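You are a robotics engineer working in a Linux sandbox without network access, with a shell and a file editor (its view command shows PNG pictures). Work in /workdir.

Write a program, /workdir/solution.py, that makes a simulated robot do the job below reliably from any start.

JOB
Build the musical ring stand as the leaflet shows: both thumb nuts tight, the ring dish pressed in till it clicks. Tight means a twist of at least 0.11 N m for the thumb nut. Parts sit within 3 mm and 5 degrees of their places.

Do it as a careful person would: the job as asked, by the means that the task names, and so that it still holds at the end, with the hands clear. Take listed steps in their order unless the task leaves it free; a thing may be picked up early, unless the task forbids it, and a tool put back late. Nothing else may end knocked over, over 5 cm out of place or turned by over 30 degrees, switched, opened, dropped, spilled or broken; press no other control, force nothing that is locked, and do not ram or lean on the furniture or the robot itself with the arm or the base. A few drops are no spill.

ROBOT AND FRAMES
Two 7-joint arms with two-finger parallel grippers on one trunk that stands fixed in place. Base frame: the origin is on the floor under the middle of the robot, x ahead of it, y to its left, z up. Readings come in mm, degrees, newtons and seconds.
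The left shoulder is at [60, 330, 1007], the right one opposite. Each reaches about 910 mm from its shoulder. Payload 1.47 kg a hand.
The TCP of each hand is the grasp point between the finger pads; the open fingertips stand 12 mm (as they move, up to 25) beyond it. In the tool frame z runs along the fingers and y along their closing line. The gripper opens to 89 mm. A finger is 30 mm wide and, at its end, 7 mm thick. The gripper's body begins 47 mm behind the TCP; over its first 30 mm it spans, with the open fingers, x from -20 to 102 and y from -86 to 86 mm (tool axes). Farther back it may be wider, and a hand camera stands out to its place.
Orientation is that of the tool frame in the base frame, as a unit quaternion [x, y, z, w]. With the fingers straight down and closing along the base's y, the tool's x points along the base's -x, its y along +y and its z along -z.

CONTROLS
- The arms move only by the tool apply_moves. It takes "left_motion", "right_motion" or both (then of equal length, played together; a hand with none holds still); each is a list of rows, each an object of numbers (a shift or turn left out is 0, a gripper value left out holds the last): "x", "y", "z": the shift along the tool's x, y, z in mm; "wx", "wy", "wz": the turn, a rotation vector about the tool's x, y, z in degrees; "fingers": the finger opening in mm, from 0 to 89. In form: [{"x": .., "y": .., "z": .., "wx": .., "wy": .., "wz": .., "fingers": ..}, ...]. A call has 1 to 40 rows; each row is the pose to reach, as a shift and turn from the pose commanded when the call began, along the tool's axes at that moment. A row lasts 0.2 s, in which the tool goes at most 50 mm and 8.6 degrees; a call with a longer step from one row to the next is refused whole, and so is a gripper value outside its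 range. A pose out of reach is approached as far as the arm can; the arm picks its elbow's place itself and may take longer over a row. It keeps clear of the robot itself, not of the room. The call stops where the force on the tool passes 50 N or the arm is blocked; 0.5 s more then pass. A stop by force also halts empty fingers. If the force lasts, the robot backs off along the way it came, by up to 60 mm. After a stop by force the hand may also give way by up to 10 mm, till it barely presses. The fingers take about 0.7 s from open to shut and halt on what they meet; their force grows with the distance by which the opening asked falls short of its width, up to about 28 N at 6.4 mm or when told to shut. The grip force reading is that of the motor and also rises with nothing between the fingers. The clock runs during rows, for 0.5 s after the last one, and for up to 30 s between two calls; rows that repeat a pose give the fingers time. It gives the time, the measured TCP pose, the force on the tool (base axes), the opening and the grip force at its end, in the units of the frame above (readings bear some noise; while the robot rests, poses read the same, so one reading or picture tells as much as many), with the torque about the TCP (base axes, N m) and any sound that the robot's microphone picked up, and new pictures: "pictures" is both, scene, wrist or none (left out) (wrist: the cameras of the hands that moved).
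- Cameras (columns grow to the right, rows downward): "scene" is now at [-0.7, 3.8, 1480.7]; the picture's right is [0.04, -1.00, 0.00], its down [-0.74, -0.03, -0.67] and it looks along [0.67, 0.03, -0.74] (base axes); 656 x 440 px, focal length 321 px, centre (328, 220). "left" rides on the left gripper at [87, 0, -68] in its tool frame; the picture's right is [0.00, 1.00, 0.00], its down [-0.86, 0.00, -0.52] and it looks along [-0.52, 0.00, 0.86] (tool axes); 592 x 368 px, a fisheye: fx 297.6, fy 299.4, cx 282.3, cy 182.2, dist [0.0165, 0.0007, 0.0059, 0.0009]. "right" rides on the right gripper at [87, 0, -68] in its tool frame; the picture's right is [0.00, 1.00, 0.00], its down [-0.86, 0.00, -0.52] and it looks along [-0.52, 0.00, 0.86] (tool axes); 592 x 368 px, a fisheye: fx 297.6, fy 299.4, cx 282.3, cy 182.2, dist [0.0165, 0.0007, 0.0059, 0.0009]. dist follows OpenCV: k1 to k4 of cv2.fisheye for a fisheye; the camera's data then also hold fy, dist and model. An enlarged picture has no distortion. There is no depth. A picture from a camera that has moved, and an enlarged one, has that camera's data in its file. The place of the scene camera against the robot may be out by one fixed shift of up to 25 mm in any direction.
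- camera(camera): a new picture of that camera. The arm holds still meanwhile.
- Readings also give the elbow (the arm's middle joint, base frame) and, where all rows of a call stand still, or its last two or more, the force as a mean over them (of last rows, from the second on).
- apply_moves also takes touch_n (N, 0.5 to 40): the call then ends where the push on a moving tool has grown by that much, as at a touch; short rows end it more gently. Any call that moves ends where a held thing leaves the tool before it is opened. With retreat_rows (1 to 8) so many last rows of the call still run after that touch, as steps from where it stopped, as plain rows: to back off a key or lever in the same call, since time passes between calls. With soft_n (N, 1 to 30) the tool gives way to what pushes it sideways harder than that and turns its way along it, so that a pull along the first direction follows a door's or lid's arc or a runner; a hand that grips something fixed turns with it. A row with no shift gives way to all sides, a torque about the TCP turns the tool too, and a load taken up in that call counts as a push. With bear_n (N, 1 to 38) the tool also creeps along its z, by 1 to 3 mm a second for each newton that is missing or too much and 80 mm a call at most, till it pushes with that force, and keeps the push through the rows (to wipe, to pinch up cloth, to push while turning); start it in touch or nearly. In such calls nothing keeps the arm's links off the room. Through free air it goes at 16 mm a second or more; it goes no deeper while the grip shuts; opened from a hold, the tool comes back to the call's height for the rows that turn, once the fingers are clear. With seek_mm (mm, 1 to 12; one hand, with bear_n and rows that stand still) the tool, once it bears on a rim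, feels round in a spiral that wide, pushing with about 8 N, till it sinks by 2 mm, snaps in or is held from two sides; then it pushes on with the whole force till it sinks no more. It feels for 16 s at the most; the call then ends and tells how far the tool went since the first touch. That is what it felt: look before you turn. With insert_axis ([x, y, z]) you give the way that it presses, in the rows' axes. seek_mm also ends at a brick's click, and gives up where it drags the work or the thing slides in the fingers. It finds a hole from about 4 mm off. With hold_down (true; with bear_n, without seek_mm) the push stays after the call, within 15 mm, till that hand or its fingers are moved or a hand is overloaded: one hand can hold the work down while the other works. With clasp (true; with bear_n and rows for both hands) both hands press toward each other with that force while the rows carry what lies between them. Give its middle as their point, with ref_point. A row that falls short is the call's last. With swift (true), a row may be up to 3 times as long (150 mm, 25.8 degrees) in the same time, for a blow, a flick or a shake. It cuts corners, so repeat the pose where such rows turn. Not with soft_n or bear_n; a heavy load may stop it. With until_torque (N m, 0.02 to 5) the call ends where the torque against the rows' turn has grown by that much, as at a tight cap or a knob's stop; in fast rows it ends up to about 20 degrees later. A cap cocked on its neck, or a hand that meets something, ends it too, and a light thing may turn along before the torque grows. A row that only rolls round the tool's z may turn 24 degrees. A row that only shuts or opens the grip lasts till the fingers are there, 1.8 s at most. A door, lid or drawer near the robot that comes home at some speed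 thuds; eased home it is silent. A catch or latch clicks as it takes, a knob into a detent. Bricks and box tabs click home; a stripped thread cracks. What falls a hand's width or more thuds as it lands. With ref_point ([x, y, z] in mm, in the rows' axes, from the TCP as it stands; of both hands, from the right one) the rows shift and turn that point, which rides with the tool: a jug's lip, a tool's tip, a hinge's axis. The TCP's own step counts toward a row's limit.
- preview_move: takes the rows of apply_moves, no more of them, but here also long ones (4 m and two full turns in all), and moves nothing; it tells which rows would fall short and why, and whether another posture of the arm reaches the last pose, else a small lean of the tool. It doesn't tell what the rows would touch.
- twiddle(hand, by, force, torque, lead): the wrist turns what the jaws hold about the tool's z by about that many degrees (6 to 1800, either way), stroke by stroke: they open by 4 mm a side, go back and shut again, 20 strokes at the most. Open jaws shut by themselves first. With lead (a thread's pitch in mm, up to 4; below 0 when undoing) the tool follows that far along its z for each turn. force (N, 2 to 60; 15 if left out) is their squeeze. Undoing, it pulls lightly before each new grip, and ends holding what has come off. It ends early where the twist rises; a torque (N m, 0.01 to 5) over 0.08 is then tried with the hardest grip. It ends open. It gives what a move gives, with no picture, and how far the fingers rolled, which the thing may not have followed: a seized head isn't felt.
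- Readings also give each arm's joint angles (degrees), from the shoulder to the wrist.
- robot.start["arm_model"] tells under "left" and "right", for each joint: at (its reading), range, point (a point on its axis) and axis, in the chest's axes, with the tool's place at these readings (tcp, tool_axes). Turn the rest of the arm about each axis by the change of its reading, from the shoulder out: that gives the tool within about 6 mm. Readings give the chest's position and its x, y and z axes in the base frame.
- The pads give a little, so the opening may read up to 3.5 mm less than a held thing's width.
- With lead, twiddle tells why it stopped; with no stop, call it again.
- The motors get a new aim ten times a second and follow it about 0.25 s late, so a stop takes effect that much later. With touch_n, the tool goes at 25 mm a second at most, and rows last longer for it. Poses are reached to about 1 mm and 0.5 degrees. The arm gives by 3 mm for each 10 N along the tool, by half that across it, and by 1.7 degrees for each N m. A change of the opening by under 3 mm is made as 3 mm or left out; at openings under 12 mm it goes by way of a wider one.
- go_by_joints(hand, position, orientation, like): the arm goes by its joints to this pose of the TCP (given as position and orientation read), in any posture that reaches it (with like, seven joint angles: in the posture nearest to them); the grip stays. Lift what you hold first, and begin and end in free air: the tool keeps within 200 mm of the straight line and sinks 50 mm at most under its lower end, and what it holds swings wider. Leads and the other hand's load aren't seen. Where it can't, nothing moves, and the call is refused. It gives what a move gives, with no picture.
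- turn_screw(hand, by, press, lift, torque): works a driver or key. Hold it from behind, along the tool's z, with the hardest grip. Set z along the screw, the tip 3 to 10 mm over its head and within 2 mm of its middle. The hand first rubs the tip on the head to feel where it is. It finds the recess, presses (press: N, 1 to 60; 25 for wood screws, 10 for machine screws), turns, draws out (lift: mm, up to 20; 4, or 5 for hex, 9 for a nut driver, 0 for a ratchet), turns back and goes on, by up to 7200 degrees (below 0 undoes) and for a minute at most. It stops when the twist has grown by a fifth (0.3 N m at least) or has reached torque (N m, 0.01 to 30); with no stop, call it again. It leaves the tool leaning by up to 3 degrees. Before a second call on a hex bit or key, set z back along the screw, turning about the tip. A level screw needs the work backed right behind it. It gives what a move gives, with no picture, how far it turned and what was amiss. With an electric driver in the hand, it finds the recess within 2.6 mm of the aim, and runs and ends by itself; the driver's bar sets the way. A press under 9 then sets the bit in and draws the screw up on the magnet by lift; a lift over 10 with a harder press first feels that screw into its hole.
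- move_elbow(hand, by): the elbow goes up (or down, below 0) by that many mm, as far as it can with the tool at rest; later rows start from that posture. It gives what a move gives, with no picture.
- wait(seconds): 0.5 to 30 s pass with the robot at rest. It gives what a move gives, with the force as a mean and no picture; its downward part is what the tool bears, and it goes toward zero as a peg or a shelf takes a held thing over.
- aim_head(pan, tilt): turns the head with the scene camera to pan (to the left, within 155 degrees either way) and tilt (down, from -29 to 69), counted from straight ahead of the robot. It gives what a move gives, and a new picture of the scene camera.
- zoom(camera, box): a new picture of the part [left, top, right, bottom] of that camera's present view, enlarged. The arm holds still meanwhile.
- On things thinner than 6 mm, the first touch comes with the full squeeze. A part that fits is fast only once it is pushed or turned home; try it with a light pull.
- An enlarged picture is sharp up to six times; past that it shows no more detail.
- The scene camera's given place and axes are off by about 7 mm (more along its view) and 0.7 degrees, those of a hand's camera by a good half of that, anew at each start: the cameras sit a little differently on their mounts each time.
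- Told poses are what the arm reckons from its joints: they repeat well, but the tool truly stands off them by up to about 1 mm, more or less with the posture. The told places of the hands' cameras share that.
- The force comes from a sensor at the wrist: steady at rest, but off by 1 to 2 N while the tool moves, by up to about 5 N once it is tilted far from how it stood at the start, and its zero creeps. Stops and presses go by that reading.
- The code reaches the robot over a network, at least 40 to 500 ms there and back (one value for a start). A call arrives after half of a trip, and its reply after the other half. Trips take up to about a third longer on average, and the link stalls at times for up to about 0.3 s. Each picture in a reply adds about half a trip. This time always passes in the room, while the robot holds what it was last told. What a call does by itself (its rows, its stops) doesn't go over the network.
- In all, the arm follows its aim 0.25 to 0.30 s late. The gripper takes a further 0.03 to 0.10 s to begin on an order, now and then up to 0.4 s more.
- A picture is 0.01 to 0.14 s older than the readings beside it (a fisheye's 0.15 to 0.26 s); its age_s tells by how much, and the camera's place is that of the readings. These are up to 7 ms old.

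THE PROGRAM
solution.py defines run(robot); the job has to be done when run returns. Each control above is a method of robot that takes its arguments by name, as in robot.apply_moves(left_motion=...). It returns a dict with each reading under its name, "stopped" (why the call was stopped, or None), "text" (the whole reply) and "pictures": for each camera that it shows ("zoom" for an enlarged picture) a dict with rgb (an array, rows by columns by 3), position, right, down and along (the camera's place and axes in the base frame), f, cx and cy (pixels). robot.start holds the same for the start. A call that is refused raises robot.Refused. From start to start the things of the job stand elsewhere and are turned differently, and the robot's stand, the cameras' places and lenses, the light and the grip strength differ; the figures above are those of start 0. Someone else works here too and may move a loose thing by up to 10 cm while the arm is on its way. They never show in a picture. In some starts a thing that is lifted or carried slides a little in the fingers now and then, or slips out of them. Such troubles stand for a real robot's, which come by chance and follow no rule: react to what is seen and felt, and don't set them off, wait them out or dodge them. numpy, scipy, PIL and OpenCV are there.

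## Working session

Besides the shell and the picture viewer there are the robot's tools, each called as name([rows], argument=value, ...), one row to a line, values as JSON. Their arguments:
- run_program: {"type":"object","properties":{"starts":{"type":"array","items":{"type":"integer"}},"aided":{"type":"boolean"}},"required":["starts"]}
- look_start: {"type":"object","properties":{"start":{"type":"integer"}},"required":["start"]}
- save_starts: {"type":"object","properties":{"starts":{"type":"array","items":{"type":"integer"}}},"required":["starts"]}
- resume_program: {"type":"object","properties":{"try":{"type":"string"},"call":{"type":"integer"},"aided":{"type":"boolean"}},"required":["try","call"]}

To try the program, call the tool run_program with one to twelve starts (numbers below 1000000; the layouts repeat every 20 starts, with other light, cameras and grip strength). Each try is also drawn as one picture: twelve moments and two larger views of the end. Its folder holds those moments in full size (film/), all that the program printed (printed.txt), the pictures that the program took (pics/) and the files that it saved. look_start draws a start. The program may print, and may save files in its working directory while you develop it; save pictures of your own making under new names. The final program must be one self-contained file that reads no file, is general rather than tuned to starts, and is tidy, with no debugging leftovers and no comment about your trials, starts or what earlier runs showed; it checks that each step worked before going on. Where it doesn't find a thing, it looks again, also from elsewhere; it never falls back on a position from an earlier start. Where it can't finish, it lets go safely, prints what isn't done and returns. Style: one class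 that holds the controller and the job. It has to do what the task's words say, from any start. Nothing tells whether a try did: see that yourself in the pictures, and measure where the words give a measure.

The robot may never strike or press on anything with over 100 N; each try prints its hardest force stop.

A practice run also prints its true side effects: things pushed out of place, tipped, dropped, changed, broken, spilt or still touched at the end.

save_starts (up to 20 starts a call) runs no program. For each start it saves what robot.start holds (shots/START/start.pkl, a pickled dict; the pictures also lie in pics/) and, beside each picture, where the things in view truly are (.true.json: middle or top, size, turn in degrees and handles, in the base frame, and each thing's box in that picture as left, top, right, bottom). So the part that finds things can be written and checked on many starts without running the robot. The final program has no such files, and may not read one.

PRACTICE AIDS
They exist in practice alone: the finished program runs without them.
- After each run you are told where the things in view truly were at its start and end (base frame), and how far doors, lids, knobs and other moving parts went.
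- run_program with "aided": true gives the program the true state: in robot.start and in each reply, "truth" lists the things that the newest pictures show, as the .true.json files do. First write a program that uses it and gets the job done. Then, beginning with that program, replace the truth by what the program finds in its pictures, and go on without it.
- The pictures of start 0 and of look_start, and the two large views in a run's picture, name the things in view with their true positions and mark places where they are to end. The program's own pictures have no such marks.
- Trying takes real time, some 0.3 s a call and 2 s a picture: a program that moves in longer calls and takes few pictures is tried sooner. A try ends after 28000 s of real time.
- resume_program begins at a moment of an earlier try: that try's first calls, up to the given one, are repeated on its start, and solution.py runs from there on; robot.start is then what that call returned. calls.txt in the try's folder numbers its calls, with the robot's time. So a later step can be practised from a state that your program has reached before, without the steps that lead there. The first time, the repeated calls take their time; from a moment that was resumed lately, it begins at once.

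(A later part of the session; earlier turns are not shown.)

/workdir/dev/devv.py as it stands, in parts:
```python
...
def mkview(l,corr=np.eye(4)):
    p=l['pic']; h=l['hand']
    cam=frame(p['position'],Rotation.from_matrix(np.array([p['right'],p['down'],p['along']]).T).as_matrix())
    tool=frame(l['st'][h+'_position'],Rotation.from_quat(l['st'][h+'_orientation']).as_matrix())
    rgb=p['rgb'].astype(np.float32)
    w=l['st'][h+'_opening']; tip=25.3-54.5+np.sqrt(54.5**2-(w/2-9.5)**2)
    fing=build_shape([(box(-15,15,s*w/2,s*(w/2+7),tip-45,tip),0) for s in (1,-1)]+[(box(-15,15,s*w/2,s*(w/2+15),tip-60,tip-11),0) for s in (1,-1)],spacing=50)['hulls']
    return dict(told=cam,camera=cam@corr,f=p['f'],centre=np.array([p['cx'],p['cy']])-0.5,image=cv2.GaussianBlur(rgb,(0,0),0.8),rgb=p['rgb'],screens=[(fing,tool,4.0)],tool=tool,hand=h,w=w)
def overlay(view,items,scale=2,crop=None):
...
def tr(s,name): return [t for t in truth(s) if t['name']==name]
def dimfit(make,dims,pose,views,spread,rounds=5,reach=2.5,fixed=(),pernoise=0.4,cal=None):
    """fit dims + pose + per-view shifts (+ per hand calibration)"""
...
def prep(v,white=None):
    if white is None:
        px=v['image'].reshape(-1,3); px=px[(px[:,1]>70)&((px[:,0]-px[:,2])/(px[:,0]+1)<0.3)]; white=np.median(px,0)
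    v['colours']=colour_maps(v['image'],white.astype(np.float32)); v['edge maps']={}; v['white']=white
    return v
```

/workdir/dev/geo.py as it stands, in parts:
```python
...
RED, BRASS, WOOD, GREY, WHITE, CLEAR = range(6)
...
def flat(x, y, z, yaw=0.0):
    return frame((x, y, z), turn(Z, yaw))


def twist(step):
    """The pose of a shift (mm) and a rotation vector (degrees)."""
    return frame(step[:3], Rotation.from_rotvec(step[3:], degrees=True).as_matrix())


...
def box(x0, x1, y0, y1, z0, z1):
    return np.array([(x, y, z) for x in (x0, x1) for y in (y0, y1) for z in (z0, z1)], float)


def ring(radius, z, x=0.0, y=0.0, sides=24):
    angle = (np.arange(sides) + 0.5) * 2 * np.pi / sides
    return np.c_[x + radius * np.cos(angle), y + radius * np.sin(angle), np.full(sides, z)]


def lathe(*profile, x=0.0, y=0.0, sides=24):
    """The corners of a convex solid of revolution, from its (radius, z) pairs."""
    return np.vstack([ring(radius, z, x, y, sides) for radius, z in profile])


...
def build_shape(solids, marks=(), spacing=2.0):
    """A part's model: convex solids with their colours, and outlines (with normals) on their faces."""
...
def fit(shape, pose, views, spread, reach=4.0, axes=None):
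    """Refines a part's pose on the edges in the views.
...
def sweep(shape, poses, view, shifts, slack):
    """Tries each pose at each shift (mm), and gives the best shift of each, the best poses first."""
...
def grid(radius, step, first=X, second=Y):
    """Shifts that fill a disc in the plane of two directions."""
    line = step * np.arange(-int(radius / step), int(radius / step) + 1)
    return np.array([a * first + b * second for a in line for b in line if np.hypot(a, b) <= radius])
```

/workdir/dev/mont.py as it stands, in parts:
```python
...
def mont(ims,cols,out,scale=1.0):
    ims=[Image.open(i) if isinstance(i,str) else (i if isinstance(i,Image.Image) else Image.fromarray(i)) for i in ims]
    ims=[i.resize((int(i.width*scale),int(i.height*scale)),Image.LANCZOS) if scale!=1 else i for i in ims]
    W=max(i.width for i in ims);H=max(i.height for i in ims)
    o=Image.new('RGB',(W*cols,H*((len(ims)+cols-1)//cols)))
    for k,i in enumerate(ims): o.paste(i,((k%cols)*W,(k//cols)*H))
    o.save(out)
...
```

View /workdir/start0/pics/000_scene.png

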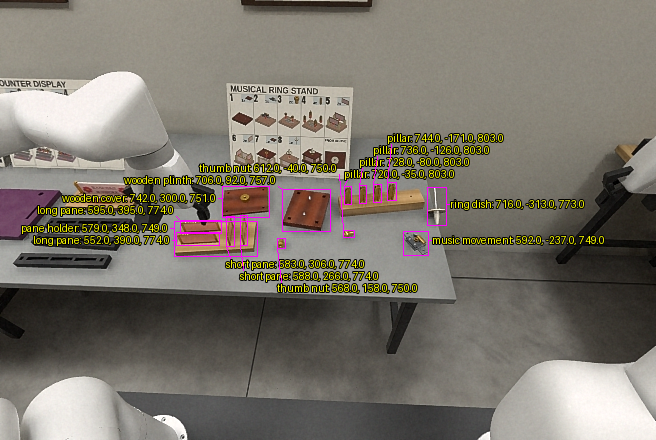

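```bash
cd /workdir; cat /tmp/lay.py; python3 /tmp/lay.py | cut -c1-260; python3 -c "
import json
t=json.load(open('shots/0/pics/000_scene.true.json'))
print(t.keys())
for x in t['things']: print(x)
" | cut -c1-330
```

```text
import pickle,json,glob
for s in range(20):
    seen={}
    for c in ('scene','left','right'):
        d=json.load(open(f'shots/{s}/pics/000_{c}.true.json'))
        if s==0 and c=='scene': print(d)
        T=d if isinstance(d,list) else d.get('things',d)
        for t in T:
            seen[(t['name'],tuple(t.get('centre',t.get('middle',[0]))))]=t
    st=pickle.load(open(f'shots/{s}/start.pkl','rb'))
    print('==',s,st['left_position'],st['right_position'],st['head pan, tilt'],st['chest position'],st['pictures']['scene']['position'])
    for k,t in seen.items():
        print('   ',t['name'],t.get('centre'),t.get('size'),t.get('yaw'),t.get('tilt'))
{'time_s': 0.0, 'things': [{'name': 'wooden plinth', 'centre': [706.0, 92.0, 757.0], 'size': [150.0, 120.0, 34.0], 'yaw': 171.0, 'tilt': 0, 'foot_top_z': [740.0, 774.0], 'box': [282, 189, 330, 231]}, {'name': 'music movement', 'centre': [592.0, -237.0, 749.0],
== 0 [429.8, 317.5, 1007.5] [496.4, -606.3, 1019.9] [2.2, 47.7] [0.0, 0.0, 1007.0] [-7.0000e-01  3.8000e+00  1.4807e+03]
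    wooden plinth [706.0, 92.0, 757.0] [150.0, 120.0, 34.0] 171.0 0
    music movement [592.0, -237.0, 749.0] [92.0, 42.0, 19.0] -149.0 0
    pillar [720.0, -35.0, 803.0] [17.0, 17.0, 77.0] -80.0 0
    pillar [728.0, -80.0, 803.0] [17.0, 17.0, 77.0] -80.0 0
    pillar [736.0, -126.0, 803.0] [17.0, 17.0, 77.0] -80.0 0
    pillar [744.0, -171.0, 803.0] [17.0, 17.0, 77.0] -80.0 0
    long pane [552.0, 390.0, 774.0] [105.0, 4.0, 54.0] -84.0 0
    long pane [595.0, 395.0, 774.0] [105.0, 4.0, 54.0] -84.0 0
    short pane [583.0, 306.0, 774.0] [75.0, 4.0, 54.0] 6.0 0
    short pane [588.0, 266.0, 774.0] [75.0, 4.0, 54.0] 6.0 0
    wooden cover [742.0, 300.0, 751.0] [146.0, 116.0, 22.0] -79.0 0
    thumb nut [568.0, 158.0, 750.0] [21.0, 21.0, 27.0] 3.0 77
    thumb nut [612.0, -40.0, 750.0] [21.0, 21.0, 27.0] -69.0 77
    ring dish [716.0, -313.0, 773.0] [55.0, 55.0, 120.0] -139.0 121
    pane holder [579.0, 348.0, 749.0] [220.0, 105.0, 18.0] -84.0 0
== 1 [398.9, 234.6, 1060.4] [401.9, -538.4, 1083.6] [16.7, 54.9] [0.1, -0.0, 1007.0] [ -14.6   26.3 1468.6]
    wooden plinth [524.0, 102.0, 757.0] [150.0, 120.0, 34.0] 166.0 0
    music movement [488.0, -180.0, 749.0] [92.0, 42.0, 19.0] -155.0 0
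    pillar [645.0, -36.0, 803.0] [17.0, 17.0, 77.0] -93.0 0
    pillar [643.0, -82.0, 803.0] [17.0, 17.0, 77.0] -93.0 0
    pillar [640.0, -128.0, 803.0] [17.0, 17.0, 77.0] -93.0 0
    pillar [638.0, -174.0, 803.0] [17.0, 17.0, 77.0] -93.0 0
    long pane [454.0, 373.0, 774.0] [105.0, 4.0, 54.0] -87.0 0
    long pane [498.0, 375.0, 774.0] [105.0, 4.0, 54.0] -87.0 0
    short pane [480.0, 287.0, 774.0] [75.0, 4.0, 54.0] 3.0 0
    short pane [482.0, 247.0, 774.0] [75.0, 4.0, 54.0] 3.0 0
    wooden cover [704.0, 373.0, 751.0] [146.0, 116.0, 22.0] -21.0 0
    thumb nut [493.0, -12.0, 750.0] [21.0, 21.0, 27.0] 32.0 77
    thumb nut [538.0, -99.0, 750.0] [21.0, 21.0, 27.0] -77.0 77
    ring dish [717.0, 58.0, 773.0] [55.0, 55.0, 120.0] -74.0 121
    pane holder [478.0, 329.0, 749.0] [220.0, 105.0, 18.0] -87.0 0
== 2 [377.8, 103.9, 1092.3] [449.4, -241.7, 1084.8] [1.9, 51.4] [0.1, -0.1, 1006.9] [  -5.6    3.1 1474.4]
    wooden plinth [587.0, -40.0, 757.0] [150.0, 120.0, 34.0] -5.0 0
    music movement [613.0, -262.0, 749.0] [92.0, 42.0, 19.0] 13.0 0
    pillar [736.0, -126.0, 803.0] [17.0, 17.0, 77.0] -83.0 0
    pillar [742.0, -172.0, 803.0] [17.0, 17.0, 77.0] -83.0 0
    pillar [747.0, -218.0, 803.0] [17.0, 17.0, 77.0] -83.0 0
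    pillar [753.0, -263.0, 803.0] [17.0, 17.0, 77.0] -83.0 0
    long pane [513.0, 269.0, 774.0] [105.0, 4.0, 54.0] -96.0 0
    long pane [556.0, 264.0, 774.0] [105.0, 4.0, 54.0] -96.0 0
    short pane [525.0, 180.0, 774.0] [75.0, 4.0, 54.0] -6.0 0
    short pane [521.0, 140.0, 774.0] [75.0, 4.0, 54.0] -6.0 0
    wooden cover [721.0, 192.0, 751.0] [146.0, 116.0, 22.0] 53.0 0
    thumb nut [670.0, -369.0, 750.0] [21.0, 21.0, 27.0] -5.0 77
    thumb nut [581.0, -332.0, 750.0] [21.0, 21.0, 27.0] 108.0 77
    ring dish [491.0, -270.0, 773.0] [55.0, 55.0, 120.0] 73.0 121
    pane holder [530.0, 222.0, 749.0] [220.0, 105.0, 18.0] -96.0 0
    pillar holder [750.0, -236.0, 757.0] [270.0, 60.0, 34.0] -83.0 0
== 3 [439.0, 147.5, 1061.4] [424.2, -185.5, 1084.0] [-2.6, 49.3] [-0.0, -0.1, 1007.0] [  -2.9   -4.5 1477.9]
    wooden plinth [781.0, 6.0, 757.0] [150.0, 120.0, 34.0] 178.0 0
    music movement [590.0, -62.0, 749.0] [92.0, 42.0, 19.0] 177.0 0
    pillar [709.0, -140.0, 803.0] [17.0, 17.0, 77.0] -89.0 0
    pillar [709.0, -186.0, 803.0] [17.0, 17.0, 77.0] -89.0 0
    pillar [710.0, -232.0, 803.0] [17.0, 17.0, 77.0] -89.0 0
    pillar [710.0, -278.0, 803.0] [17.0, 17.0, 77.0] -89.0 0
    long pane [561.0, 255.0, 774.0] [105.0, 4.0, 54.0] -99.0 0
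    long pane [605.0, 248.0, 774.0] [105.0, 4.0, 54.0] -99.0 0
    short pane [569.0, 166.0, 774.0] [75.0, 4.0, 54.0] -9.0 0
    short pane [562.0, 127.0, 774.0] [75.0, 4.0, 54.0] -9.0 0
    wooden cover [758.0, 217.0, 751.0] [146.0, 116.0, 22.0] -158.0 0
    thumb nut [600.0, -327.0, 750.0] [21.0, 21.0, 27.0] -106.0 77
    thumb nut [465.0, -147.0, 750.0] [21.0, 21.0, 27.0] -121.0 77
    ring dish [494.0, -230.0, 773.0] [55.0, 55.0, 120.0] 166.0 121
    pane holder [575.0, 207.0, 749.0] [220.0, 105.0, 18.0] -99.0 0
    pillar holder [710.0, -250.0, 757.0] [270.0, 60.0, 34.0] -89.0 0
== 4 [426.4, 180.3, 1037.4] [424.2, -184.8, 1041.8] [-2.1, 51.1] [-0.1, -0.1, 1007.2] [  -5.3   -3.6 1474.8]
    wooden plinth [515.0, -118.0, 757.0] [150.0, 120.0, 34.0] -164.0 0
    music movement [460.0, -327.0, 749.0] [92.0, 42.0, 19.0] -42.0 0
    pillar [662.0, -108.0, 803.0] [17.0, 17.0, 77.0] -85.0 0
    pillar [666.0, -154.0, 803.0] [17.0, 17.0, 77.0] -85.0 0
    pillar [671.0, -200.0, 803.0] [17.0, 17.0, 77.0] -85.0 0
    pillar [675.0, -246.0, 803.0] [17.0, 17.0, 77.0] -85.0 0
    long pane [495.0, 346.0, 774.0] [105.0, 4.0, 54.0] -82.0 0
    long pane [538.0, 352.0, 774.0] [105.0, 4.0, 54.0] -82.0 0
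    short pane [528.0, 263.0, 774.0] [75.0, 4.0, 54.0] 8.0 0
    short pane [534.0, 223.0, 774.0] [75.0, 4.0, 54.0] 8.0 0
    wooden cover [736.0, 225.0, 751.0] [146.0, 116.0, 22.0] 101.0 0
    thumb nut [524.0, 75.0, 750.0] [21.0, 21.0, 27.0] -159.0 77
    thumb nut [737.0, -37.0, 750.0] [21.0, 21.0, 27.0] -30.0 77
    ring dish [550.0, -258.0, 773.0] [55.0, 55.0, 120.0] 132.0 121
    pane holder [523.0, 304.0, 749.0] [220.0, 105.0, 18.0] -82.0 0
    pillar holder [672.0, -218.0, 757.0] [270.0, 60.0, 34.0] -85.0 0
== 5 [488.0, 216.9, 983.6] [603.0, -264.4, 983.4] [-10.9, 39.8] [-0.1, 0.1, 1006.9] [   6.7  -20.9 1495.4]
    wooden plinth [691.0, -14.0, 757.0] [150.0, 120.0, 34.0] -93.0 0
    music movement [582.0, -155.0, 749.0] [92.0, 42.0, 19.0] 37.0 0
    pillar [722.0, -149.0, 803.0] [17.0, 17.0, 77.0] -84.0 0
    pillar [727.0, -195.0, 803.0] [17.0, 17.0, 77.0] -84.0 0
    pillar [733.0, -240.0, 803.0] [17.0, 17.0, 77.0] -84.0 0
    pillar [738.0, -286.0, 803.0] [17.0, 17.0, 77.0] -84.0 0
    long pane [570.0, 266.0, 774.0] [105.0, 4.0, 54.0] -87.0 0
    long pane [614.0, 269.0, 774.0] [105.0, 4.0, 54.0] -87.0 0
    short pane [597.0, 181.0, 774.0] [75.0, 4.0, 54.0] 3.0 0
    short pane [600.0, 141.0, 774.0] [75.0, 4.0, 54.0] 3.0 0
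    wooden cover [805.0, 217.0, 751.0] [146.0, 116.0, 22.0] 80.0 0
    thumb nut [498.0, -31.0, 750.0] [21.0, 21.0, 27.0] 153.0 77
    thumb nut [642.0, -330.0, 750.0] [21.0, 21.0, 27.0] 60.0 77
    ring dish [834.0, -167.0, 773.0] [55.0, 55.0, 120.0] -116.0 121
    pane holder [595.0, 223.0, 749.0] [220.0, 105.0, 18.0] -87.0 0
    pillar holder [735.0, -258.0, 757.0] [270.0, 60.0, 34.0] -84.0 0
== 6 [435.8, 158.2, 1040.2] [449.6, -668.6, 992.1] [3.8, 53.1] [0.0, -0.1, 1007.0] [  -8.2    6.2 1471.6]
    wooden plinth [598.0, 44.0, 757.0] [150.0, 120.0, 34.0] 58.0 0
    music movement [692.0, -250.0, 749.0] [92.0, 42.0, 19.0] -53.0 0
    pillar [595.0, -114.0, 803.0] [17.0, 17.0, 77.0] -91.0 0
    pillar [594.0, -160.0, 803.0] [17.0, 17.0, 77.0] -91.0 0
    pillar [593.0, -206.0, 803.0] [17.0, 17.0, 77.0] -91.0 0
    pillar [592.0, -252.0, 803.0] [17.0, 17.0, 77.0] -91.0 0
    long pane [422.0, 318.0, 774.0] [105.0, 4.0, 54.0] -71.0 0
    long pane [464.0, 332.0, 774.0] [105.0, 4.0, 54.0] -71.0 0
    short pane [471.0, 243.0, 774.0] [75.0, 4.0, 54.0] 19.0 0
    short pane [483.0, 205.0, 774.0] [75.0, 4.0, 54.0] 19.0 0
    wooden cover [662.0, 293.0, 751.0] [146.0, 116.0, 22.0] 105.0 0
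    thumb nut [478.0, -247.0, 750.0] [21.0, 21.0, 27.0] -24.0 77
    thumb nut [799.0, -333.0, 750.0] [21.0, 21.0, 27.0] -164.0 77
    ring dish [415.0, -145.0, 773.0] [55.0, 55.0, 120.0] -165.0 121
    pane holder [457.0, 282.0, 749.0] [220.0, 105.0, 18.0] -71.0 0
== 7 [491.4, 81.4, 1015.9] [432.7, -269.8, 1015.7] [5.3, 38.2] [0.0, -0.1, 1007.2] [   9.8   10.4 1498.6]
    wooden plinth [591.0, -170.0, 757.0] [150.0, 120.0, 34.0] -29.0 0
    music movement [837.0, -183.0, 749.0] [92.0, 42.0, 19.0] -75.0 0
    pillar [744.0, -129.0, 803.0] [17.0, 17.0, 77.0] -86.0 0
    pillar [747.0, -175.0, 803.0] [17.0, 17.0, 77.0] -86.0 0
    pillar [750.0, -221.0, 803.0] [17.0, 17.0, 77.0] -86.0 0
    pillar [752.0, -267.0, 803.0] [17.0, 17.0, 77.0] -86.0 0
    long pane [564.0, 208.0, 774.0] [105.0, 4.0, 54.0] -93.0 0
    long pane [608.0, 206.0, 774.0] [105.0, 4.0, 54.0] -93.0 0
    short pane [582.0, 120.0, 774.0] [75.0, 4.0, 54.0] -3.0 0
    short pane [580.0, 80.0, 774.0] [75.0, 4.0, 54.0] -3.0 0
    wooden cover [766.0, 77.0, 751.0] [146.0, 116.0, 22.0] 32.0 0
    thumb nut [586.0, -19.0, 750.0] [21.0, 21.0, 27.0] -34.0 77
    thumb nut [595.0, -360.0, 750.0] [21.0, 21.0, 27.0] 180.0 77
    ring dish [749.0, -403.0, 773.0] [55.0, 55.0, 120.0] -14.0 121
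    pane holder [584.0, 162.0, 749.0] [220.0, 105.0, 18.0] -93.0 0
    pillar holder [751.0, -239.0, 757.0] [270.0, 60.0, 34.0] -86.0 0
== 8 [403.8, 226.5, 1086.1] [379.6, -98.3, 1070.5] [12.3, 50.8] [-0.0, 0.0, 1007.1] [  -7.    20.8 1475.3]
    wooden plinth [673.0, 117.0, 757.0] [150.0, 120.0, 34.0] 178.0 0
    music movement [563.0, -86.0, 749.0] [92.0, 42.0, 19.0] -71.0 0
    pillar [745.0, -53.0, 803.0] [17.0, 17.0, 77.0] -110.0 0
    pillar [729.0, -96.0, 803.0] [17.0, 17.0, 77.0] -110.0 0
    pillar [714.0, -140.0, 803.0] [17.0, 17.0, 77.0] -110.0 0
    pillar [698.0, -183.0, 803.0] [17.0, 17.0, 77.0] -110.0 0
    long pane [496.0, 353.0, 774.0] [105.0, 4.0, 54.0] -69.0 0
    long pane [537.0, 369.0, 774.0] [105.0, 4.0, 54.0] -69.0 0
    short pane [547.0, 280.0, 774.0] [75.0, 4.0, 54.0] 21.0 0
    short pane [561.0, 242.0, 774.0] [75.0, 4.0, 54.0] 21.0 0
    wooden cover [756.0, 310.0, 751.0] [146.0, 116.0, 22.0] 179.0 0
    thumb nut [599.0, 21.0, 750.0] [21.0, 21.0, 27.0] 18.0 77
    thumb nut [470.0, 4.0, 750.0] [21.0, 21.0, 27.0] 172.0 77
    ring dish [821.0, 70.0, 760.0] [55.0, 55.0, 120.0] -168.0 72
    pane holder [532.0, 319.0, 749.0] [220.0, 105.0, 18.0] -69.0 0
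== 9 [437.8, 149.4, 1030.6] [438.4, -681.4, 994.1] [-1.9, 51.9] [-0.1, -0.1, 1006.9] [  -6.4   -3.2 1473.5]
    wooden plinth [670.0, -4.0, 757.0] [150.0, 120.0, 34.0] 27.0 0
    music movement [476.0, -45.0, 749.0] [92.0, 42.0, 19.0] 31.0 0
    pillar [664.0, -156.0, 803.0] [17.0, 17.0, 77.0] -90.0 0
    pillar [664.0, -202.0, 803.0] [17.0, 17.0, 77.0] -90.0 0
    pillar [664.0, -248.0, 803.0] [17.0, 17.0, 77.0] -90.0 0
    pillar [664.0, -294.0, 803.0] [17.0, 17.0, 77.0] -90.0 0
    long pane [463.0, 289.0, 774.0] [105.0, 4.0, 54.0] -111.0 0
    long pane [505.0, 273.0, 774.0] [105.0, 4.0, 54.0] -111.0 0
    short pane [453.0, 200.0, 774.0] [75.0, 4.0, 54.0] -21.0 0
    short pane [439.0, 163.0, 774.0] [75.0, 4.0, 54.0] -21.0 0
    wooden cover [787.0, 202.0, 751.0] [146.0, 116.0, 22.0] 15.0 0
    thumb nut [439.0, -185.0, 750.0] [21.0, 21.0, 27.0] -139.0 77
    thumb nut [743.0, -238.0, 750.0] [21.0, 21.0, 27.0] -149.0 77
    ring dish [561.0, -270.0, 773.0] [55.0, 55.0, 120.0] 14.0 121
    pane holder [468.0, 239.0, 749.0] [220.0, 105.0, 18.0] -111.0 0
== 10 [432.3, 165.3, 1007.8] [451.1, -667.5, 1064.1] [-12.2, 47.3] [0.1, -0.1, 1007.1] [  -2.4  -21.5 1481.4]
    wooden plinth [694.0, 12.0, 757.0] [150.0, 120.0, 34.0] -74.0 0
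    music movement [595.0, -255.0, 749.0] [92.0, 42.0, 19.0] 94.0 0
    pillar [748.0, -168.0, 803.0] [17.0, 17.0, 77.0] -92.0 0
    pillar [747.0, -214.0, 803.0] [17.0, 17.0, 77.0] -92.0 0
    pillar [746.0, -260.0, 803.0] [17.0, 17.0, 77.0] -92.0 0
    pillar [744.0, -306.0, 803.0] [17.0, 17.0, 77.0] -92.0 0
    long pane [575.0, 292.0, 774.0] [105.0, 4.0, 54.0] -113.0 0
    long pane [615.0, 274.0, 774.0] [105.0, 4.0, 54.0] -113.0 0
    short pane [561.0, 203.0, 774.0] [75.0, 4.0, 54.0] -23.0 0
    short pane [545.0, 166.0, 774.0] [75.0, 4.0, 54.0] -23.0 0
    wooden cover [822.0, 258.0, 751.0] [146.0, 116.0, 22.0] 21.0 0
    thumb nut [547.0, 44.0, 750.0] [21.0, 21.0, 27.0] -153.0 77
    thumb nut [677.0, -124.0, 750.0] [21.0, 21.0, 27.0] -72.0 77
    ring dish [854.0, -313.0, 773.0] [55.0, 55.0, 120.0] -152.0 121
    pane holder [577.0, 242.0, 749.0] [220.0, 105.0, 18.0] -113.0 0
== 11 [457.1, 366.9, 1035.7] [510.7, -97.3, 1049.9] [13.7, 50.8] [-0.0, -0.0, 1007.0] [  -7.6   23.1 1475.4]
    wooden plinth [549.0, 69.0, 757.0] [150.0, 120.0, 34.0] -107.0 0
    music movement [715.0, 250.0, 749.0] [92.0, 42.0, 19.0] 92.0 0
    pillar [696.0, 3.0, 803.0] [17.0, 17.0, 77.0] -88.0 0
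    pillar [698.0, -43.0, 803.0] [17.0, 17.0, 77.0] -88.0 0
    pillar [700.0, -88.0, 803.0] [17.0, 17.0, 77.0] -88.0 0
    pillar [702.0, -134.0, 803.0] [17.0, 17.0, 77.0] -88.0 0
    long pane [494.0, 393.0, 774.0] [105.0, 4.0, 54.0] -96.0 0
    long pane [538.0, 388.0, 774.0] [105.0, 4.0, 54.0] -96.0 0
    short pane [507.0, 304.0, 774.0] [75.0, 4.0, 54.0] -6.0 0
    short pane [503.0, 264.0, 774.0] [75.0, 4.0, 54.0] -6.0 0
    wooden cover [723.0, 434.0, 751.0] [146.0, 116.0, 22.0] -24.0 0
    thumb nut [779.0, -296.0, 750.0] [21.0, 21.0, 27.0] 123.0 77
    thumb nut [454.0, -86.0, 750.0] [21.0, 21.0, 27.0] 77.0 77
    ring dish [704.0, 111.0, 773.0] [55.0, 55.0, 120.0] 162.0 121
    pane holder [512.0, 346.0, 749.0] [220.0, 105.0, 18.0] -96.0 0
    pillar holder [700.0, -106.0, 757.0] [270.0, 60.0, 34.0] -88.0 0
== 12 [385.6, 369.3, 1067.2] [560.5, -32.8, 989.9] [12.2, 48.9] [0.0, 0.0, 1006.9] [  -4.5   21.1 1478.6]
    wooden plinth [572.0, 115.0, 757.0] [150.0, 120.0, 34.0] 170.0 0
    music movement [756.0, 133.0, 749.0] [92.0, 42.0, 19.0] -65.0 0
    pillar [710.0, 20.0, 803.0] [17.0, 17.0, 77.0] -90.0 0
    pillar [710.0, -26.0, 803.0] [17.0, 17.0, 77.0] -90.0 0
    pillar [710.0, -72.0, 803.0] [17.0, 17.0, 77.0] -90.0 0
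    pillar [710.0, -118.0, 803.0] [17.0, 17.0, 77.0] -90.0 0
    long pane [496.0, 472.0, 774.0] [105.0, 4.0, 54.0] -101.0 0
    long pane [539.0, 463.0, 774.0] [105.0, 4.0, 54.0] -101.0 0
    short pane [501.0, 382.0, 774.0] [75.0, 4.0, 54.0] -11.0 0
    short pane [493.0, 343.0, 774.0] [75.0, 4.0, 54.0] -11.0 0
    wooden cover [727.0, 382.0, 751.0] [146.0, 116.0, 22.0] -70.0 0
    thumb nut [535.0, -183.0, 750.0] [21.0, 21.0, 27.0] -67.0 77
    thumb nut [550.0, -13.0, 750.0] [21.0, 21.0, 27.0] 49.0 77
    ring dish [823.0, -103.0, 773.0] [55.0, 55.0, 120.0] 57.0 121
    pillar holder [710.0, -90.0, 757.0] [270.0, 60.0, 34.0] -90.0 0
    pane holder [509.0, 423.0, 749.0] [220.0, 105.0, 18.0] -101.0 0
== 13 [404.6, 286.4, 1076.6] [443.1, -132.2, 1007.6] [13.1, 54.1] [0.1, -0.1, 1007.0] [ -12.    20.9 1469.8]
    wooden plinth [676.0, 100.0, 757.0] [150.0, 120.0, 34.0] -177.0 0
    music movement [451.0, -165.0, 749.0] [92.0, 42.0, 19.0] -21.0 0
    pillar [648.0, -41.0, 803.0] [17.0, 17.0, 77.0] -97.0 0
    pillar [642.0, -87.0, 803.0] [17.0, 17.0, 77.0] -97.0 0
    pillar [637.0, -133.0, 803.0] [17.0, 17.0, 77.0] -97.0 0
    pillar [631.0, -178.0, 803.0] [17.0, 17.0, 77.0] -97.0 0
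    long pane [465.0, 360.0, 774.0] [105.0, 4.0, 54.0] -72.0 0
    long pane [507.0, 373.0, 774.0] [105.0, 4.0, 54.0] -72.0 0
    short pane [513.0, 283.0, 774.0] [75.0, 4.0, 54.0] 18.0 0
    short pane [525.0, 245.0, 774.0] [75.0, 4.0, 54.0] 18.0 0
    wooden cover [681.0, 386.0, 751.0] [146.0, 116.0, 22.0] 89.0 0
    thumb nut [502.0, -17.0, 750.0] [21.0, 21.0, 27.0] -4.0 77
    thumb nut [755.0, -27.0, 750.0] [21.0, 21.0, 27.0] 133.0 77
    ring dish [825.0, -141.0, 773.0] [55.0, 55.0, 120.0] -121.0 121
    pillar holder [635.0, -151.0, 757.0] [270.0, 60.0, 34.0] -97.0 0
    pane holder [500.0, 323.0, 749.0] [220.0, 105.0, 18.0] -72.0 0
== 14 [432.6, 166.3, 1055.9] [405.6, -223.3, 1026.7] [2.2, 42.2] [-0.0, 0.1, 1007.0] [   6.     4.2 1490.8]
    wooden plinth [706.0, -36.0, 757.0] [150.0, 120.0, 34.0] 12.0 0
    music movement [555.0, -272.0, 749.0] [92.0, 42.0, 19.0] 133.0 0
    pillar [762.0, -163.0, 803.0] [17.0, 17.0, 77.0] -93.0 0
    pillar [759.0, -209.0, 803.0] [17.0, 17.0, 77.0] -93.0 0
    pillar [757.0, -255.0, 803.0] [17.0, 17.0, 77.0] -93.0 0
    pillar [755.0, -301.0, 803.0] [17.0, 17.0, 77.0] -93.0 0
    long pane [597.0, 274.0, 774.0] [105.0, 4.0, 54.0] -94.0 0
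    long pane [641.0, 271.0, 774.0] [105.0, 4.0, 54.0] -94.0 0
    short pane [613.0, 186.0, 774.0] [75.0, 4.0, 54.0] -4.0 0
    short pane [610.0, 146.0, 774.0] [75.0, 4.0, 54.0] -4.0 0
    wooden cover [787.0, 246.0, 751.0] [146.0, 116.0, 22.0] 65.0 0
    thumb nut [627.0, -157.0, 750.0] [21.0, 21.0, 27.0] 127.0 77
    thumb nut [636.0, -261.0, 750.0] [21.0, 21.0, 27.0] -154.0 77
    ring dish [700.0, -382.0, 773.0] [55.0, 55.0, 120.0] -37.0 121
    pane holder [616.0, 228.0, 749.0] [220.0, 105.0, 18.0] -94.0 0
    pillar holder [756.0, -273.0, 757.0] [270.0, 60.0, 34.0] -93.0 0
== 15 [466.7, 469.4, 1006.4] [427.8, -489.3, 1074.8] [5.7, 49.3] [-0.0, -0.2, 1006.9] [  -3.2    9.9 1477.9]
    wooden plinth [738.0, 224.0, 757.0] [150.0, 120.0, 34.0] 124.0 0
    music movement [496.0, -178.0, 749.0] [92.0, 42.0, 19.0] -132.0 0
    pillar [703.0, -3.0, 803.0] [17.0, 17.0, 77.0] -88.0 0
    pillar [705.0, -49.0, 803.0] [17.0, 17.0, 77.0] -88.0 0
    pillar [707.0, -95.0, 803.0] [17.0, 17.0, 77.0] -88.0 0
    pillar [708.0, -141.0, 803.0] [17.0, 17.0, 77.0] -88.0 0
    long pane [516.0, 428.0, 774.0] [105.0, 4.0, 54.0] -90.0 0
    long pane [560.0, 428.0, 774.0] [105.0, 4.0, 54.0] -90.0 0
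    short pane [539.0, 341.0, 774.0] [75.0, 4.0, 54.0] 0.0 0
    short pane [539.0, 301.0, 774.0] [75.0, 4.0, 54.0] 0.0 0
    wooden cover [698.0, 434.0, 751.0] [146.0, 116.0, 22.0] -159.0 0
    thumb nut [514.0, -73.0, 750.0] [21.0, 21.0, 27.0] 76.0 77
    thumb nut [488.0, 192.0, 750.0] [21.0, 21.0, 27.0] -135.0 77
    ring dish [769.0, -10.0, 773.0] [55.0, 55.0, 120.0] -51.0 121
    pane holder [539.0, 383.0, 749.0] [220.0, 105.0, 18.0] -90.0 0
    slotted step [480.0, 805.0, 749.0] [250.0, 36.0, 18.0] -89.0 0
== 16 [392.7, 243.8, 1092.8] [387.7, -560.4, 1089.2] [5.2, 50.6] [0.0, 0.1, 1007.0] [  -4.9    8.9 1475.7]
    wooden plinth [620.0, 105.0, 757.0] [150.0, 120.0, 34.0] 5.0 0
    music movement [515.0, -240.0, 749.0] [92.0, 42.0, 19.0] 121.0 0
    pillar [698.0, -60.0, 803.0] [17.0, 17.0, 77.0] -113.0 0
    pillar [679.0, -102.0, 803.0] [17.0, 17.0, 77.0] -113.0 0
    pillar [661.0, -145.0, 803.0] [17.0, 17.0, 77.0] -113.0 0
    pillar [643.0, -187.0, 803.0] [17.0, 17.0, 77.0] -113.0 0
    long pane [498.0, 378.0, 774.0] [105.0, 4.0, 54.0] -74.0 0
    long pane [541.0, 390.0, 774.0] [105.0, 4.0, 54.0] -74.0 0
    short pane [543.0, 301.0, 774.0] [75.0, 4.0, 54.0] 16.0 0
    short pane [554.0, 262.0, 774.0] [75.0, 4.0, 54.0] 16.0 0
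    wooden cover [705.0, 297.0, 751.0] [146.0, 116.0, 22.0] -94.0 0
    thumb nut [446.0, 21.0, 750.0] [21.0, 21.0, 27.0] -95.0 77
    thumb nut [781.0, -224.0, 750.0] [21.0, 21.0, 27.0] -16.0 77
    ring dish [788.0, -98.0, 773.0] [55.0, 55.0, 120.0] 109.0 121
    pane holder [532.0, 341.0, 749.0] [220.0, 105.0, 18.0] -74.0 0
== 17 [409.7, 214.0, 1088.4] [387.0, -561.7, 1057.9] [-6.1, 49.3] [0.1, 0.1, 1007.0] [  -3.3  -10.5 1477.9]
    wooden plinth [557.0, 50.0, 757.0] [150.0, 120.0, 34.0] -3.0 0
    music movement [745.0, -96.0, 749.0] [92.0, 42.0, 19.0] 116.0 0
    pillar [593.0, -87.0, 803.0] [17.0, 17.0, 77.0] -76.0 0
    pillar [605.0, -132.0, 803.0] [17.0, 17.0, 77.0] -76.0 0
    pillar [616.0, -176.0, 803.0] [17.0, 17.0, 77.0] -76.0 0
    pillar [627.0, -221.0, 803.0] [17.0, 17.0, 77.0] -76.0 0
    long pane [507.0, 335.0, 774.0] [105.0, 4.0, 54.0] -80.0 0
    long pane [551.0, 343.0, 774.0] [105.0, 4.0, 54.0] -80.0 0
    short pane [544.0, 253.0, 774.0] [75.0, 4.0, 54.0] 10.0 0
    short pane [551.0, 214.0, 774.0] [75.0, 4.0, 54.0] 10.0 0
    wooden cover [723.0, 246.0, 751.0] [146.0, 116.0, 22.0] 11.0 0
    thumb nut [433.0, -125.0, 750.0] [21.0, 21.0, 27.0] -133.0 77
    thumb nut [496.0, -84.0, 750.0] [21.0, 21.0, 27.0] -113.0 77
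    ring dish [731.0, -390.0, 773.0] [55.0, 55.0, 120.0] -34.0 121
    pane holder [537.0, 295.0, 749.0] [220.0, 105.0, 18.0] -80.0 0
== 18 [423.6, 187.3, 1083.9] [473.2, -640.1, 998.2] [8.8, 51.9] [-0.1, -0.1, 1007.1] [  -7.4   14.6 1473.5]
    wooden plinth [460.0, 76.0, 757.0] [150.0, 120.0, 34.0] 95.0 0
    music movement [439.0, -104.0, 749.0] [92.0, 42.0, 19.0] -71.0 0
    pillar [657.0, -107.0, 803.0] [17.0, 17.0, 77.0] -88.0 0
    pillar [659.0, -153.0, 803.0] [17.0, 17.0, 77.0] -88.0 0
    pillar [660.0, -199.0, 803.0] [17.0, 17.0, 77.0] -88.0 0
    pillar [661.0, -245.0, 803.0] [17.0, 17.0, 77.0] -88.0 0
    long pane [434.0, 344.0, 774.0] [105.0, 4.0, 54.0] -90.0 0
    long pane [478.0, 344.0, 774.0] [105.0, 4.0, 54.0] -90.0 0
    short pane [456.0, 257.0, 774.0] [75.0, 4.0, 54.0] 0.0 0
    short pane [456.0, 217.0, 774.0] [75.0, 4.0, 54.0] 0.0 0
    wooden cover [633.0, 208.0, 751.0] [146.0, 116.0, 22.0] -25.0 0
    thumb nut [558.0, -57.0, 750.0] [21.0, 21.0, 27.0] 105.0 77
    thumb nut [551.0, -238.0, 750.0] [21.0, 21.0, 27.0] 100.0 77
    ring dish [652.0, -14.0, 773.0] [55.0, 55.0, 120.0] -105.0 121
    pane holder [456.0, 299.0, 749.0] [220.0, 105.0, 18.0] -90.0 0
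== 19 [437.3, 153.4, 1008.0] [390.3, -249.2, 1058.7] [-0.3, 51.9] [0.0, -0.2, 1007.0] [-6.3000e+00 -5.0000e-01  1.4735e+03]
    wooden plinth [611.0, -5.0, 757.0] [150.0, 120.0, 34.0] -19.0 0
    music movement [463.0, -21.0, 749.0] [92.0, 42.0, 19.0] -112.0 0
    pillar [637.0, -161.0, 803.0] [17.0, 17.0, 77.0] -75.0 0
    pillar [649.0, -206.0, 803.0] [17.0, 17.0, 77.0] -75.0 0
    pillar [661.0, -250.0, 803.0] [17.0, 17.0, 77.0] -75.0 0
    pillar [673.0, -294.0, 803.0] [17.0, 17.0, 77.0] -75.0 0
    long pane [572.0, 253.0, 774.0] [105.0, 4.0, 54.0] -93.0 0
    long pane [616.0, 251.0, 774.0] [105.0, 4.0, 54.0] -93.0 0
    short pane [590.0, 165.0, 774.0] [75.0, 4.0, 54.0] -3.0 0
    short pane [588.0, 125.0, 774.0] [75.0, 4.0, 54.0] -3.0 0
    wooden cover [746.0, 275.0, 751.0] [146.0, 116.0, 22.0] 68.0 0
    thumb nut [525.0, -118.0, 750.0] [21.0, 21.0, 27.0] -173.0 77
    thumb nut [455.0, -424.0, 750.0] [21.0, 21.0, 27.0] 101.0 77
    ring dish [775.0, -290.0, 773.0] [55.0, 55.0, 120.0] 151.0 121
    pane holder [592.0, 207.0, 749.0] [220.0, 105.0, 18.0] -93.0 0
    pillar holder [665.0, -267.0, 757.0] [270.0, 60.0, 34.0] -75.0 0
dict_keys(['time_s', 'things'])
{'name': 'wooden plinth', 'centre': [706.0, 92.0, 757.0], 'size': [150.0, 120.0, 34.0], 'yaw': 171.0, 'tilt': 0, 'foot_top_z': [740.0, 774.0], 'box': [282, 189, 330, 231]}
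{'name': 'music movement', 'centre': [592.0, -237.0, 749.0], 'size': [92.0, 42.0, 19.0], 'yaw': -149.0, 'tilt': 0, 'foot_top_z': [740.0, 759.0], 'box': [403, 231, 428, 255]}
{'name': 'pillar', 'centre': [720.0, -35.0, 803.0], 'size': [17.0, 17.0, 77.0], 'yaw': -80.0, 'tilt': 0, 'foot_top_z': [764.0, 841.0], 'box': [344, 186, 351, 204]}
{'name': 'pillar', 'centre': [728.0, -80.0, 803.0], 'size': [17.0, 17.0, 77.0], 'yaw': -80.0, 'tilt': 0, 'foot_top_z': [764.0, 841.0], 'box': [359, 185, 366, 203]}
{'name': 'pillar', 'centre': [736.0, -126.0, 803.0], 'size': [17.0, 17.0, 77.0], 'yaw': -80.0, 'tilt': 0, 'foot_top_z': [764.0, 841.0], 'box': [373, 184, 381, 202]}
{'name': 'pillar', 'centre': [744.0, -171.0, 803.0], 'size': [17.0, 17.0, 77.0], 'yaw': -80.0, 'tilt': 0, 'foot_top_z': [764.0, 841.0], 'box': [387, 182, 396, 200]}
{'name': 'long pane', 'centre': [552.0, 390.0, 774.0], 'size': [105.0, 4.0, 54.0], 'yaw': -84.0, 'tilt': 0, 'foot_top_z': [747.0, 801.0], 'box': [176, 232, 219, 245]}
{'name': 'long pane', 'centre': [595.0, 395.0, 774.0], 'size': [105.0, 4.0, 54.0], 'yaw': -84.0, 'tilt': 0, 'foot_top_z': [747.0, 801.0], 'box': [180, 220, 221, 233]}
{'name': 'short pane', 'centre': [583.0, 306.0, 774.0], 'size': [75.0, 4.0, 54.0], 'yaw': 6.0, 'tilt': 0, 'foot_top_z': [747.0, 801.0], 'box': [226, 216, 234, 246]}
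{'name': 'short pane', 'centre': [588.0, 266.0, 774.0], 'size': [75.0, 4.0, 54.0], 'yaw': 6.0, 'tilt': 0, 'foot_top_z': [747.0, 801.0], 'box': [240, 215, 247, 245]}
{'name': 'wooden cover', 'centre': [742.0, 300.0, 751.0], 'size': [146.0, 116.0, 22.0], 'yaw': -79.0, 'tilt': 0, 'foot_top_z': [740.0, 762.0], 'box': [222, 186, 269, 217]}
{'name': 'thumb nut', 'centre': [568.0, 158.0, 750.0], 'size': [21.0, 21.0, 27.0], 'yaw': 3.0, 'tilt': 77, 'foot_top_z': [736.0, 763.0], 'box': [277, 238, 285, 248]}
{'name': 'thumb nut', 'centre': [612.0, -40.0, 750.0], 'size': [21.0, 21.0, 27.0], 'yaw': -69.0, 'tilt': 77, 'foot_top_z': [736.0, 763.0], 'box': [343, 230, 354, 237]}
{'name': 'ring dish', 'centre': [716.0, -313.0, 773.0], 'size': [55.0, 55.0, 120.0], 'yaw': -139.0, 'tilt': 121, 'foot_top_z': [711.0, 835.0], 'box': [427, 187, 446, 225]}
{'name': 'pane holder', 'centre': [579.0, 348.0, 749.0], 'size': [220.0, 105.0, 18.0], 'yaw': -84.0, 'tilt': 0, 'foot_top_z': [740.0, 758.0], 'box': [174, 221, 257, 256]}
```

```bash
cd /workdir/dev; cat mont.py; python3 - <<'E'
from devv import *
L=pickle.load(open('../runs/007_start1/log.pkl','rb'))
print([(i,l['tag']) for i,l in enumerate(L)])
st=pickle.load(open('../shots/0/start.pkl','rb'))
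m=st['arm_model']['right']; print(m)
print(pickle.load(open('cals.pkl','rb')).keys())
ims=[l['pic']['rgb'] for l in L if l['tag'] in('music movement','ring dish','pane holder')]
sel=[ims[0],ims[1],ims[4],ims[5],ims[7],ims[8]]
im=np.vstack([np.hstack(sel[:3]),np.hstack(sel[3:])])
cv2.imwrite('/tmp/a.png',cv2.resize(im,None,fx=0.8,fy=0.8,interpolation=cv2.INTER_AREA)[:,:,::-1])
E
```

```text
import sys
from PIL import Image
def mont(ims,cols,out,scale=1.0):
    ims=[Image.open(i) if isinstance(i,str) else (i if isinstance(i,Image.Image) else Image.fromarray(i)) for i in ims]
    ims=[i.resize((int(i.width*scale),int(i.height*scale)),Image.LANCZOS) if scale!=1 else i for i in ims]
    W=max(i.width for i in ims);H=max(i.height for i in ims)
    o=Image.new('RGB',(W*cols,H*((len(ims)+cols-1)//cols)))
    for k,i in enumerate(ims): o.paste(i,((k%cols)*W,(k//cols)*H))
    o.save(out)
if __name__=='__main__':
    mont(sys.argv[4:],int(sys.argv[1]),sys.argv[2],float(sys.argv[3]))
[(0, 'fingers'), (1, 'fingers'), (2, 'fingers'), (3, 'music movement'), (4, 'music movement'), (5, 'music movement'), (6, 'music movement'), (7, 'thumb nut'), (8, 'thumb nut'), (9, 'thumb nut'), (10, 'thumb nut'), (11, 'pillar'), (12, 'pillar'), (13, 'pillar'), (14, 'pillar'), (15, 'fingers'), (16, 'fingers'), (17, 'fingers'), (18, 'ring dish'), (19, 'ring dish'), (20, 'ring dish'), (21, 'wooden cover'), (22, 'wooden cover'), (23, 'wooden cover'), (24, 'pane holder'), (25, 'pane holder'), (26, 'pane holder')]
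{'at': [-3.46, 8.56, -31.3, 99.25, 4.73, 73.42, 144.15], 'range': [[-175.0, 175.0], [-116.0, 118.0], [-175.0, 175.0], [-3.0, 181.0], [-175.0, 175.0], [-95.0, 178.0], [-175.0, 175.0]], 'point': [[60.0, -330.0, 0.0], [60.0, -330.0, 0.0], [103.5, -332.6, 289.7], [146.2, -362.5, 283.1], [434.0, -562.4, 259.7], [434.0, -562.4, 259.7], [495.8, -606.7, 162.8]], 'axis': [[0.0, 0.0, 1.0], [0.0604, 0.9982, 0.0], [0.1486, -0.009, 0.9889], [0.5643, 0.8219, -0.0773], [0.7776, -0.5607, -0.2845], [0.5853, 0.8108, 0.0018], [0.0018, 0.0009, -1.0]], 'slides': [False, False, False, False, False, False, False], 'tcp': [496.0, -606.6, 13.0], 'tool_axes': [[-1.0, -0.0006, -0.0018], [-0.0006, 1.0, 0.0009], [0.0018, 0.0009, -1.0]]}
dict_keys([1, 2, 17])
```

View /tmp/a.png

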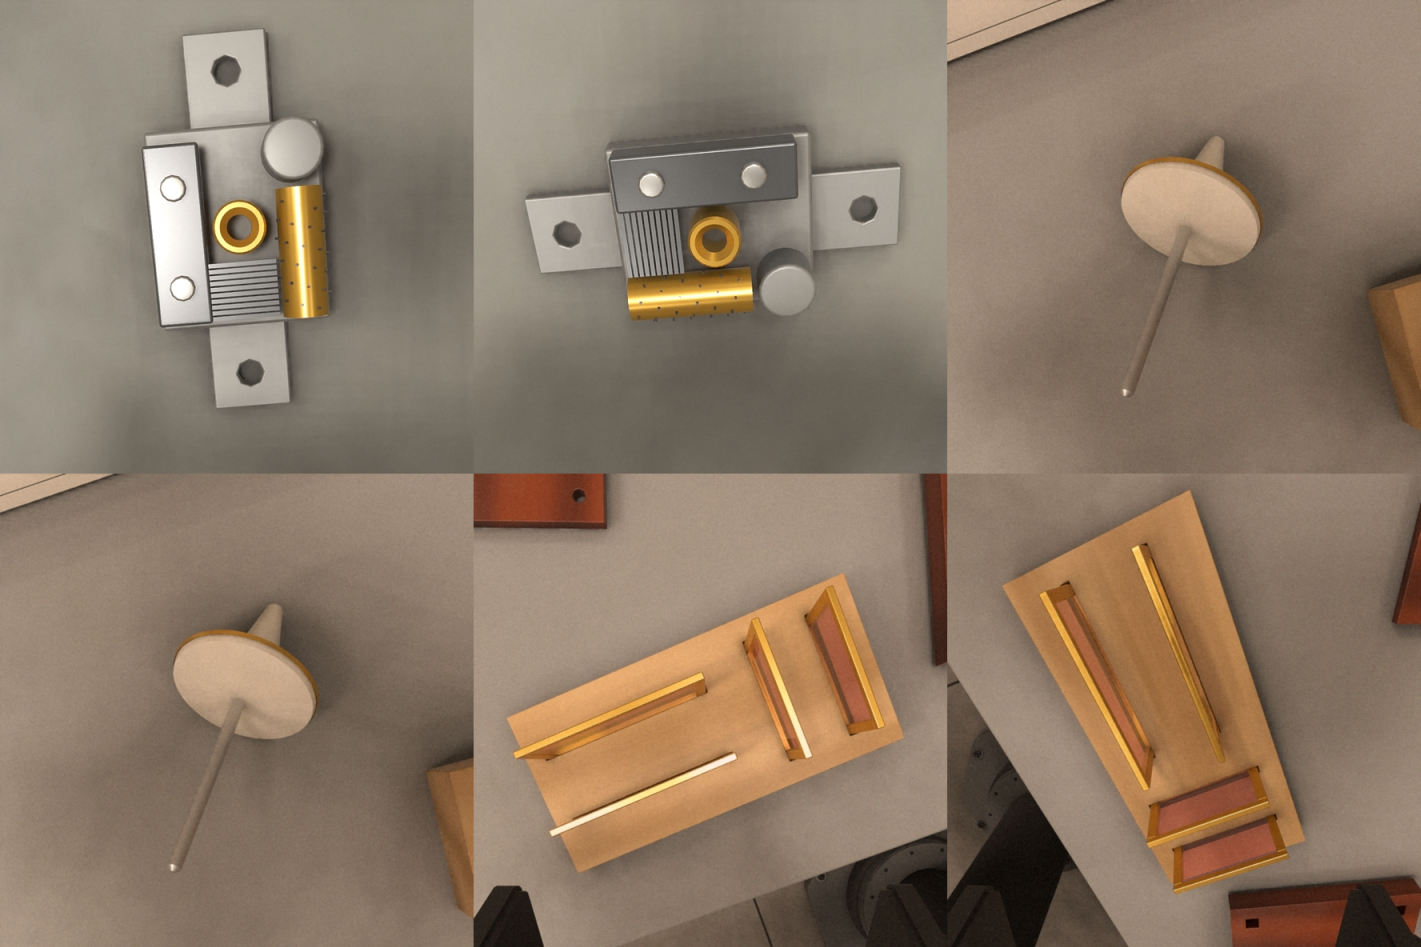

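```bash
cd /workdir/dev; cat > /tmp/f1.py <<'E'
import sys; sys.path.insert(0,'/workdir/dev')
from devv import *
L=pickle.load(open('../runs/007_start1/log.pkl','rb'))
C=pickle.load(open('cals.pkl','rb'))[1]
print(type(C), C if not isinstance(C,dict) else {k:np.shape(v) for k,v in C.items()})
def cal(h):
    c=C[h]; return c if np.shape(c)==(4,4) else twist(np.array(c))
def V(tag): return [prep(mkview(l,cal(l['hand']))) for l in L if l['tag']==tag]
def mk(d):
    drum=lathe((d['dr'],d['dx0']),(d['dr'],d['dx1']))[:,[2,0,1]]+(0,d['dy'],d['dz'])
    return build_shape([(box(-46,46,-d['ew'],d['ew'],0,d['et']),GREY),(box(-d['bx'],d['bx'],-21,21,0,d['bt']),GREY),
      (lathe((d['sr'],d['bt']),(d['sr'],d['st'])),BRASS),(drum,BRASS),(lathe((d['kr'],d['bt']),(d['kr'],d['kt']),x=d['kx'],y=d['ky']),GREY),
      (box(d['cx0'],d['cx1'],d['cy0'],d['cy1'],d['bt'],d['ct']),GREY)],
      [(ring(d['hr'],d['et'],x,0,16),Z) for x in (-37,37)]+[(ring(d['ir'],d['st']),Z)]+[(ring(d['scr'],d['sct'],x,d['scy'],12),Z) for x in (d['s0'],d['s1'])],spacing=1.5)
d=dict(ew=9.7,et=2.5,bx=23.5,bt=6,sr=5.8,st=17,dr=5,dx0=-10.3,dx1=22.2,dy=13,dz=14,kr=6.45,kt=17.7,kx=-16.6,ky=13.5,cx0=-20,cx1=21.5,cy0=-20.6,cy1=-8.6,ct=14.6,hr=3.4,ir=4,scr=2.7,sct=15.5,scy=-14.8,s0=-10.4,s1=13.5)
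vs=V('music movement'); t=tr(1,'music movement')[0]
sh=mk(d)
P=sweep(sh,[flat(*t['centre'][:2],740,t['yaw']+k) for k in (0,180)],vs[0],grid(4,1),1)[0][1]
P,s=fit(sh,P,vs,(3,3,0,0,0,2)); print(P[:3,3],s)
d,sh,P,vs2,info=dimfit(mk,d,P,vs,(1,1,1e-3,1e-3,1e-3,1)); print(d,P[:3,3],info)
mont([overlay(v,[(sh,P)],2,12) for v in vs2[:2]],2,'/tmp/a.png',0.8)
E
python3 /tmp/f1.py
```

```text
<class 'dict'> {'right': (4, 4), 'left': (4, 4)}
[ 488.51 -180.23  740.  ] 0.5837362637362637
{'ew': 9.72, 'et': 3.28, 'bx': 23.48, 'bt': 6.72, 'sr': 5.8, 'st': 17.65, 'dr': 3.96, 'dx0': -11.81, 'dx1': 22.35, 'dy': 13.08, 'dz': 13.49, 'kr': 6.43, 'kt': 18.33, 'kx': -16.57, 'ky': 13.53, 'cx0': -20.05, 'cx1': 21.52, 'cy0': -20.57, 'cy1': -8.59, 'ct': 15.4, 'hr': 3.55, 'ir': 4.62, 'scr': 2.67, 'sct': 16.99, 'scy': -14.59, 's0': -10.04, 's1': 13.07} [ 488.35 -180.16  740.  ] {'med': np.float64(0.356479943049747), 'shifts': array([[-0.21, -0.08,  0.51],
       [ 0.09,  0.08,  0.3 ],
       [ 0.51, -0.13,  0.48],
       [-0.36,  0.12,  0.44]]), 'cal': {}}
```

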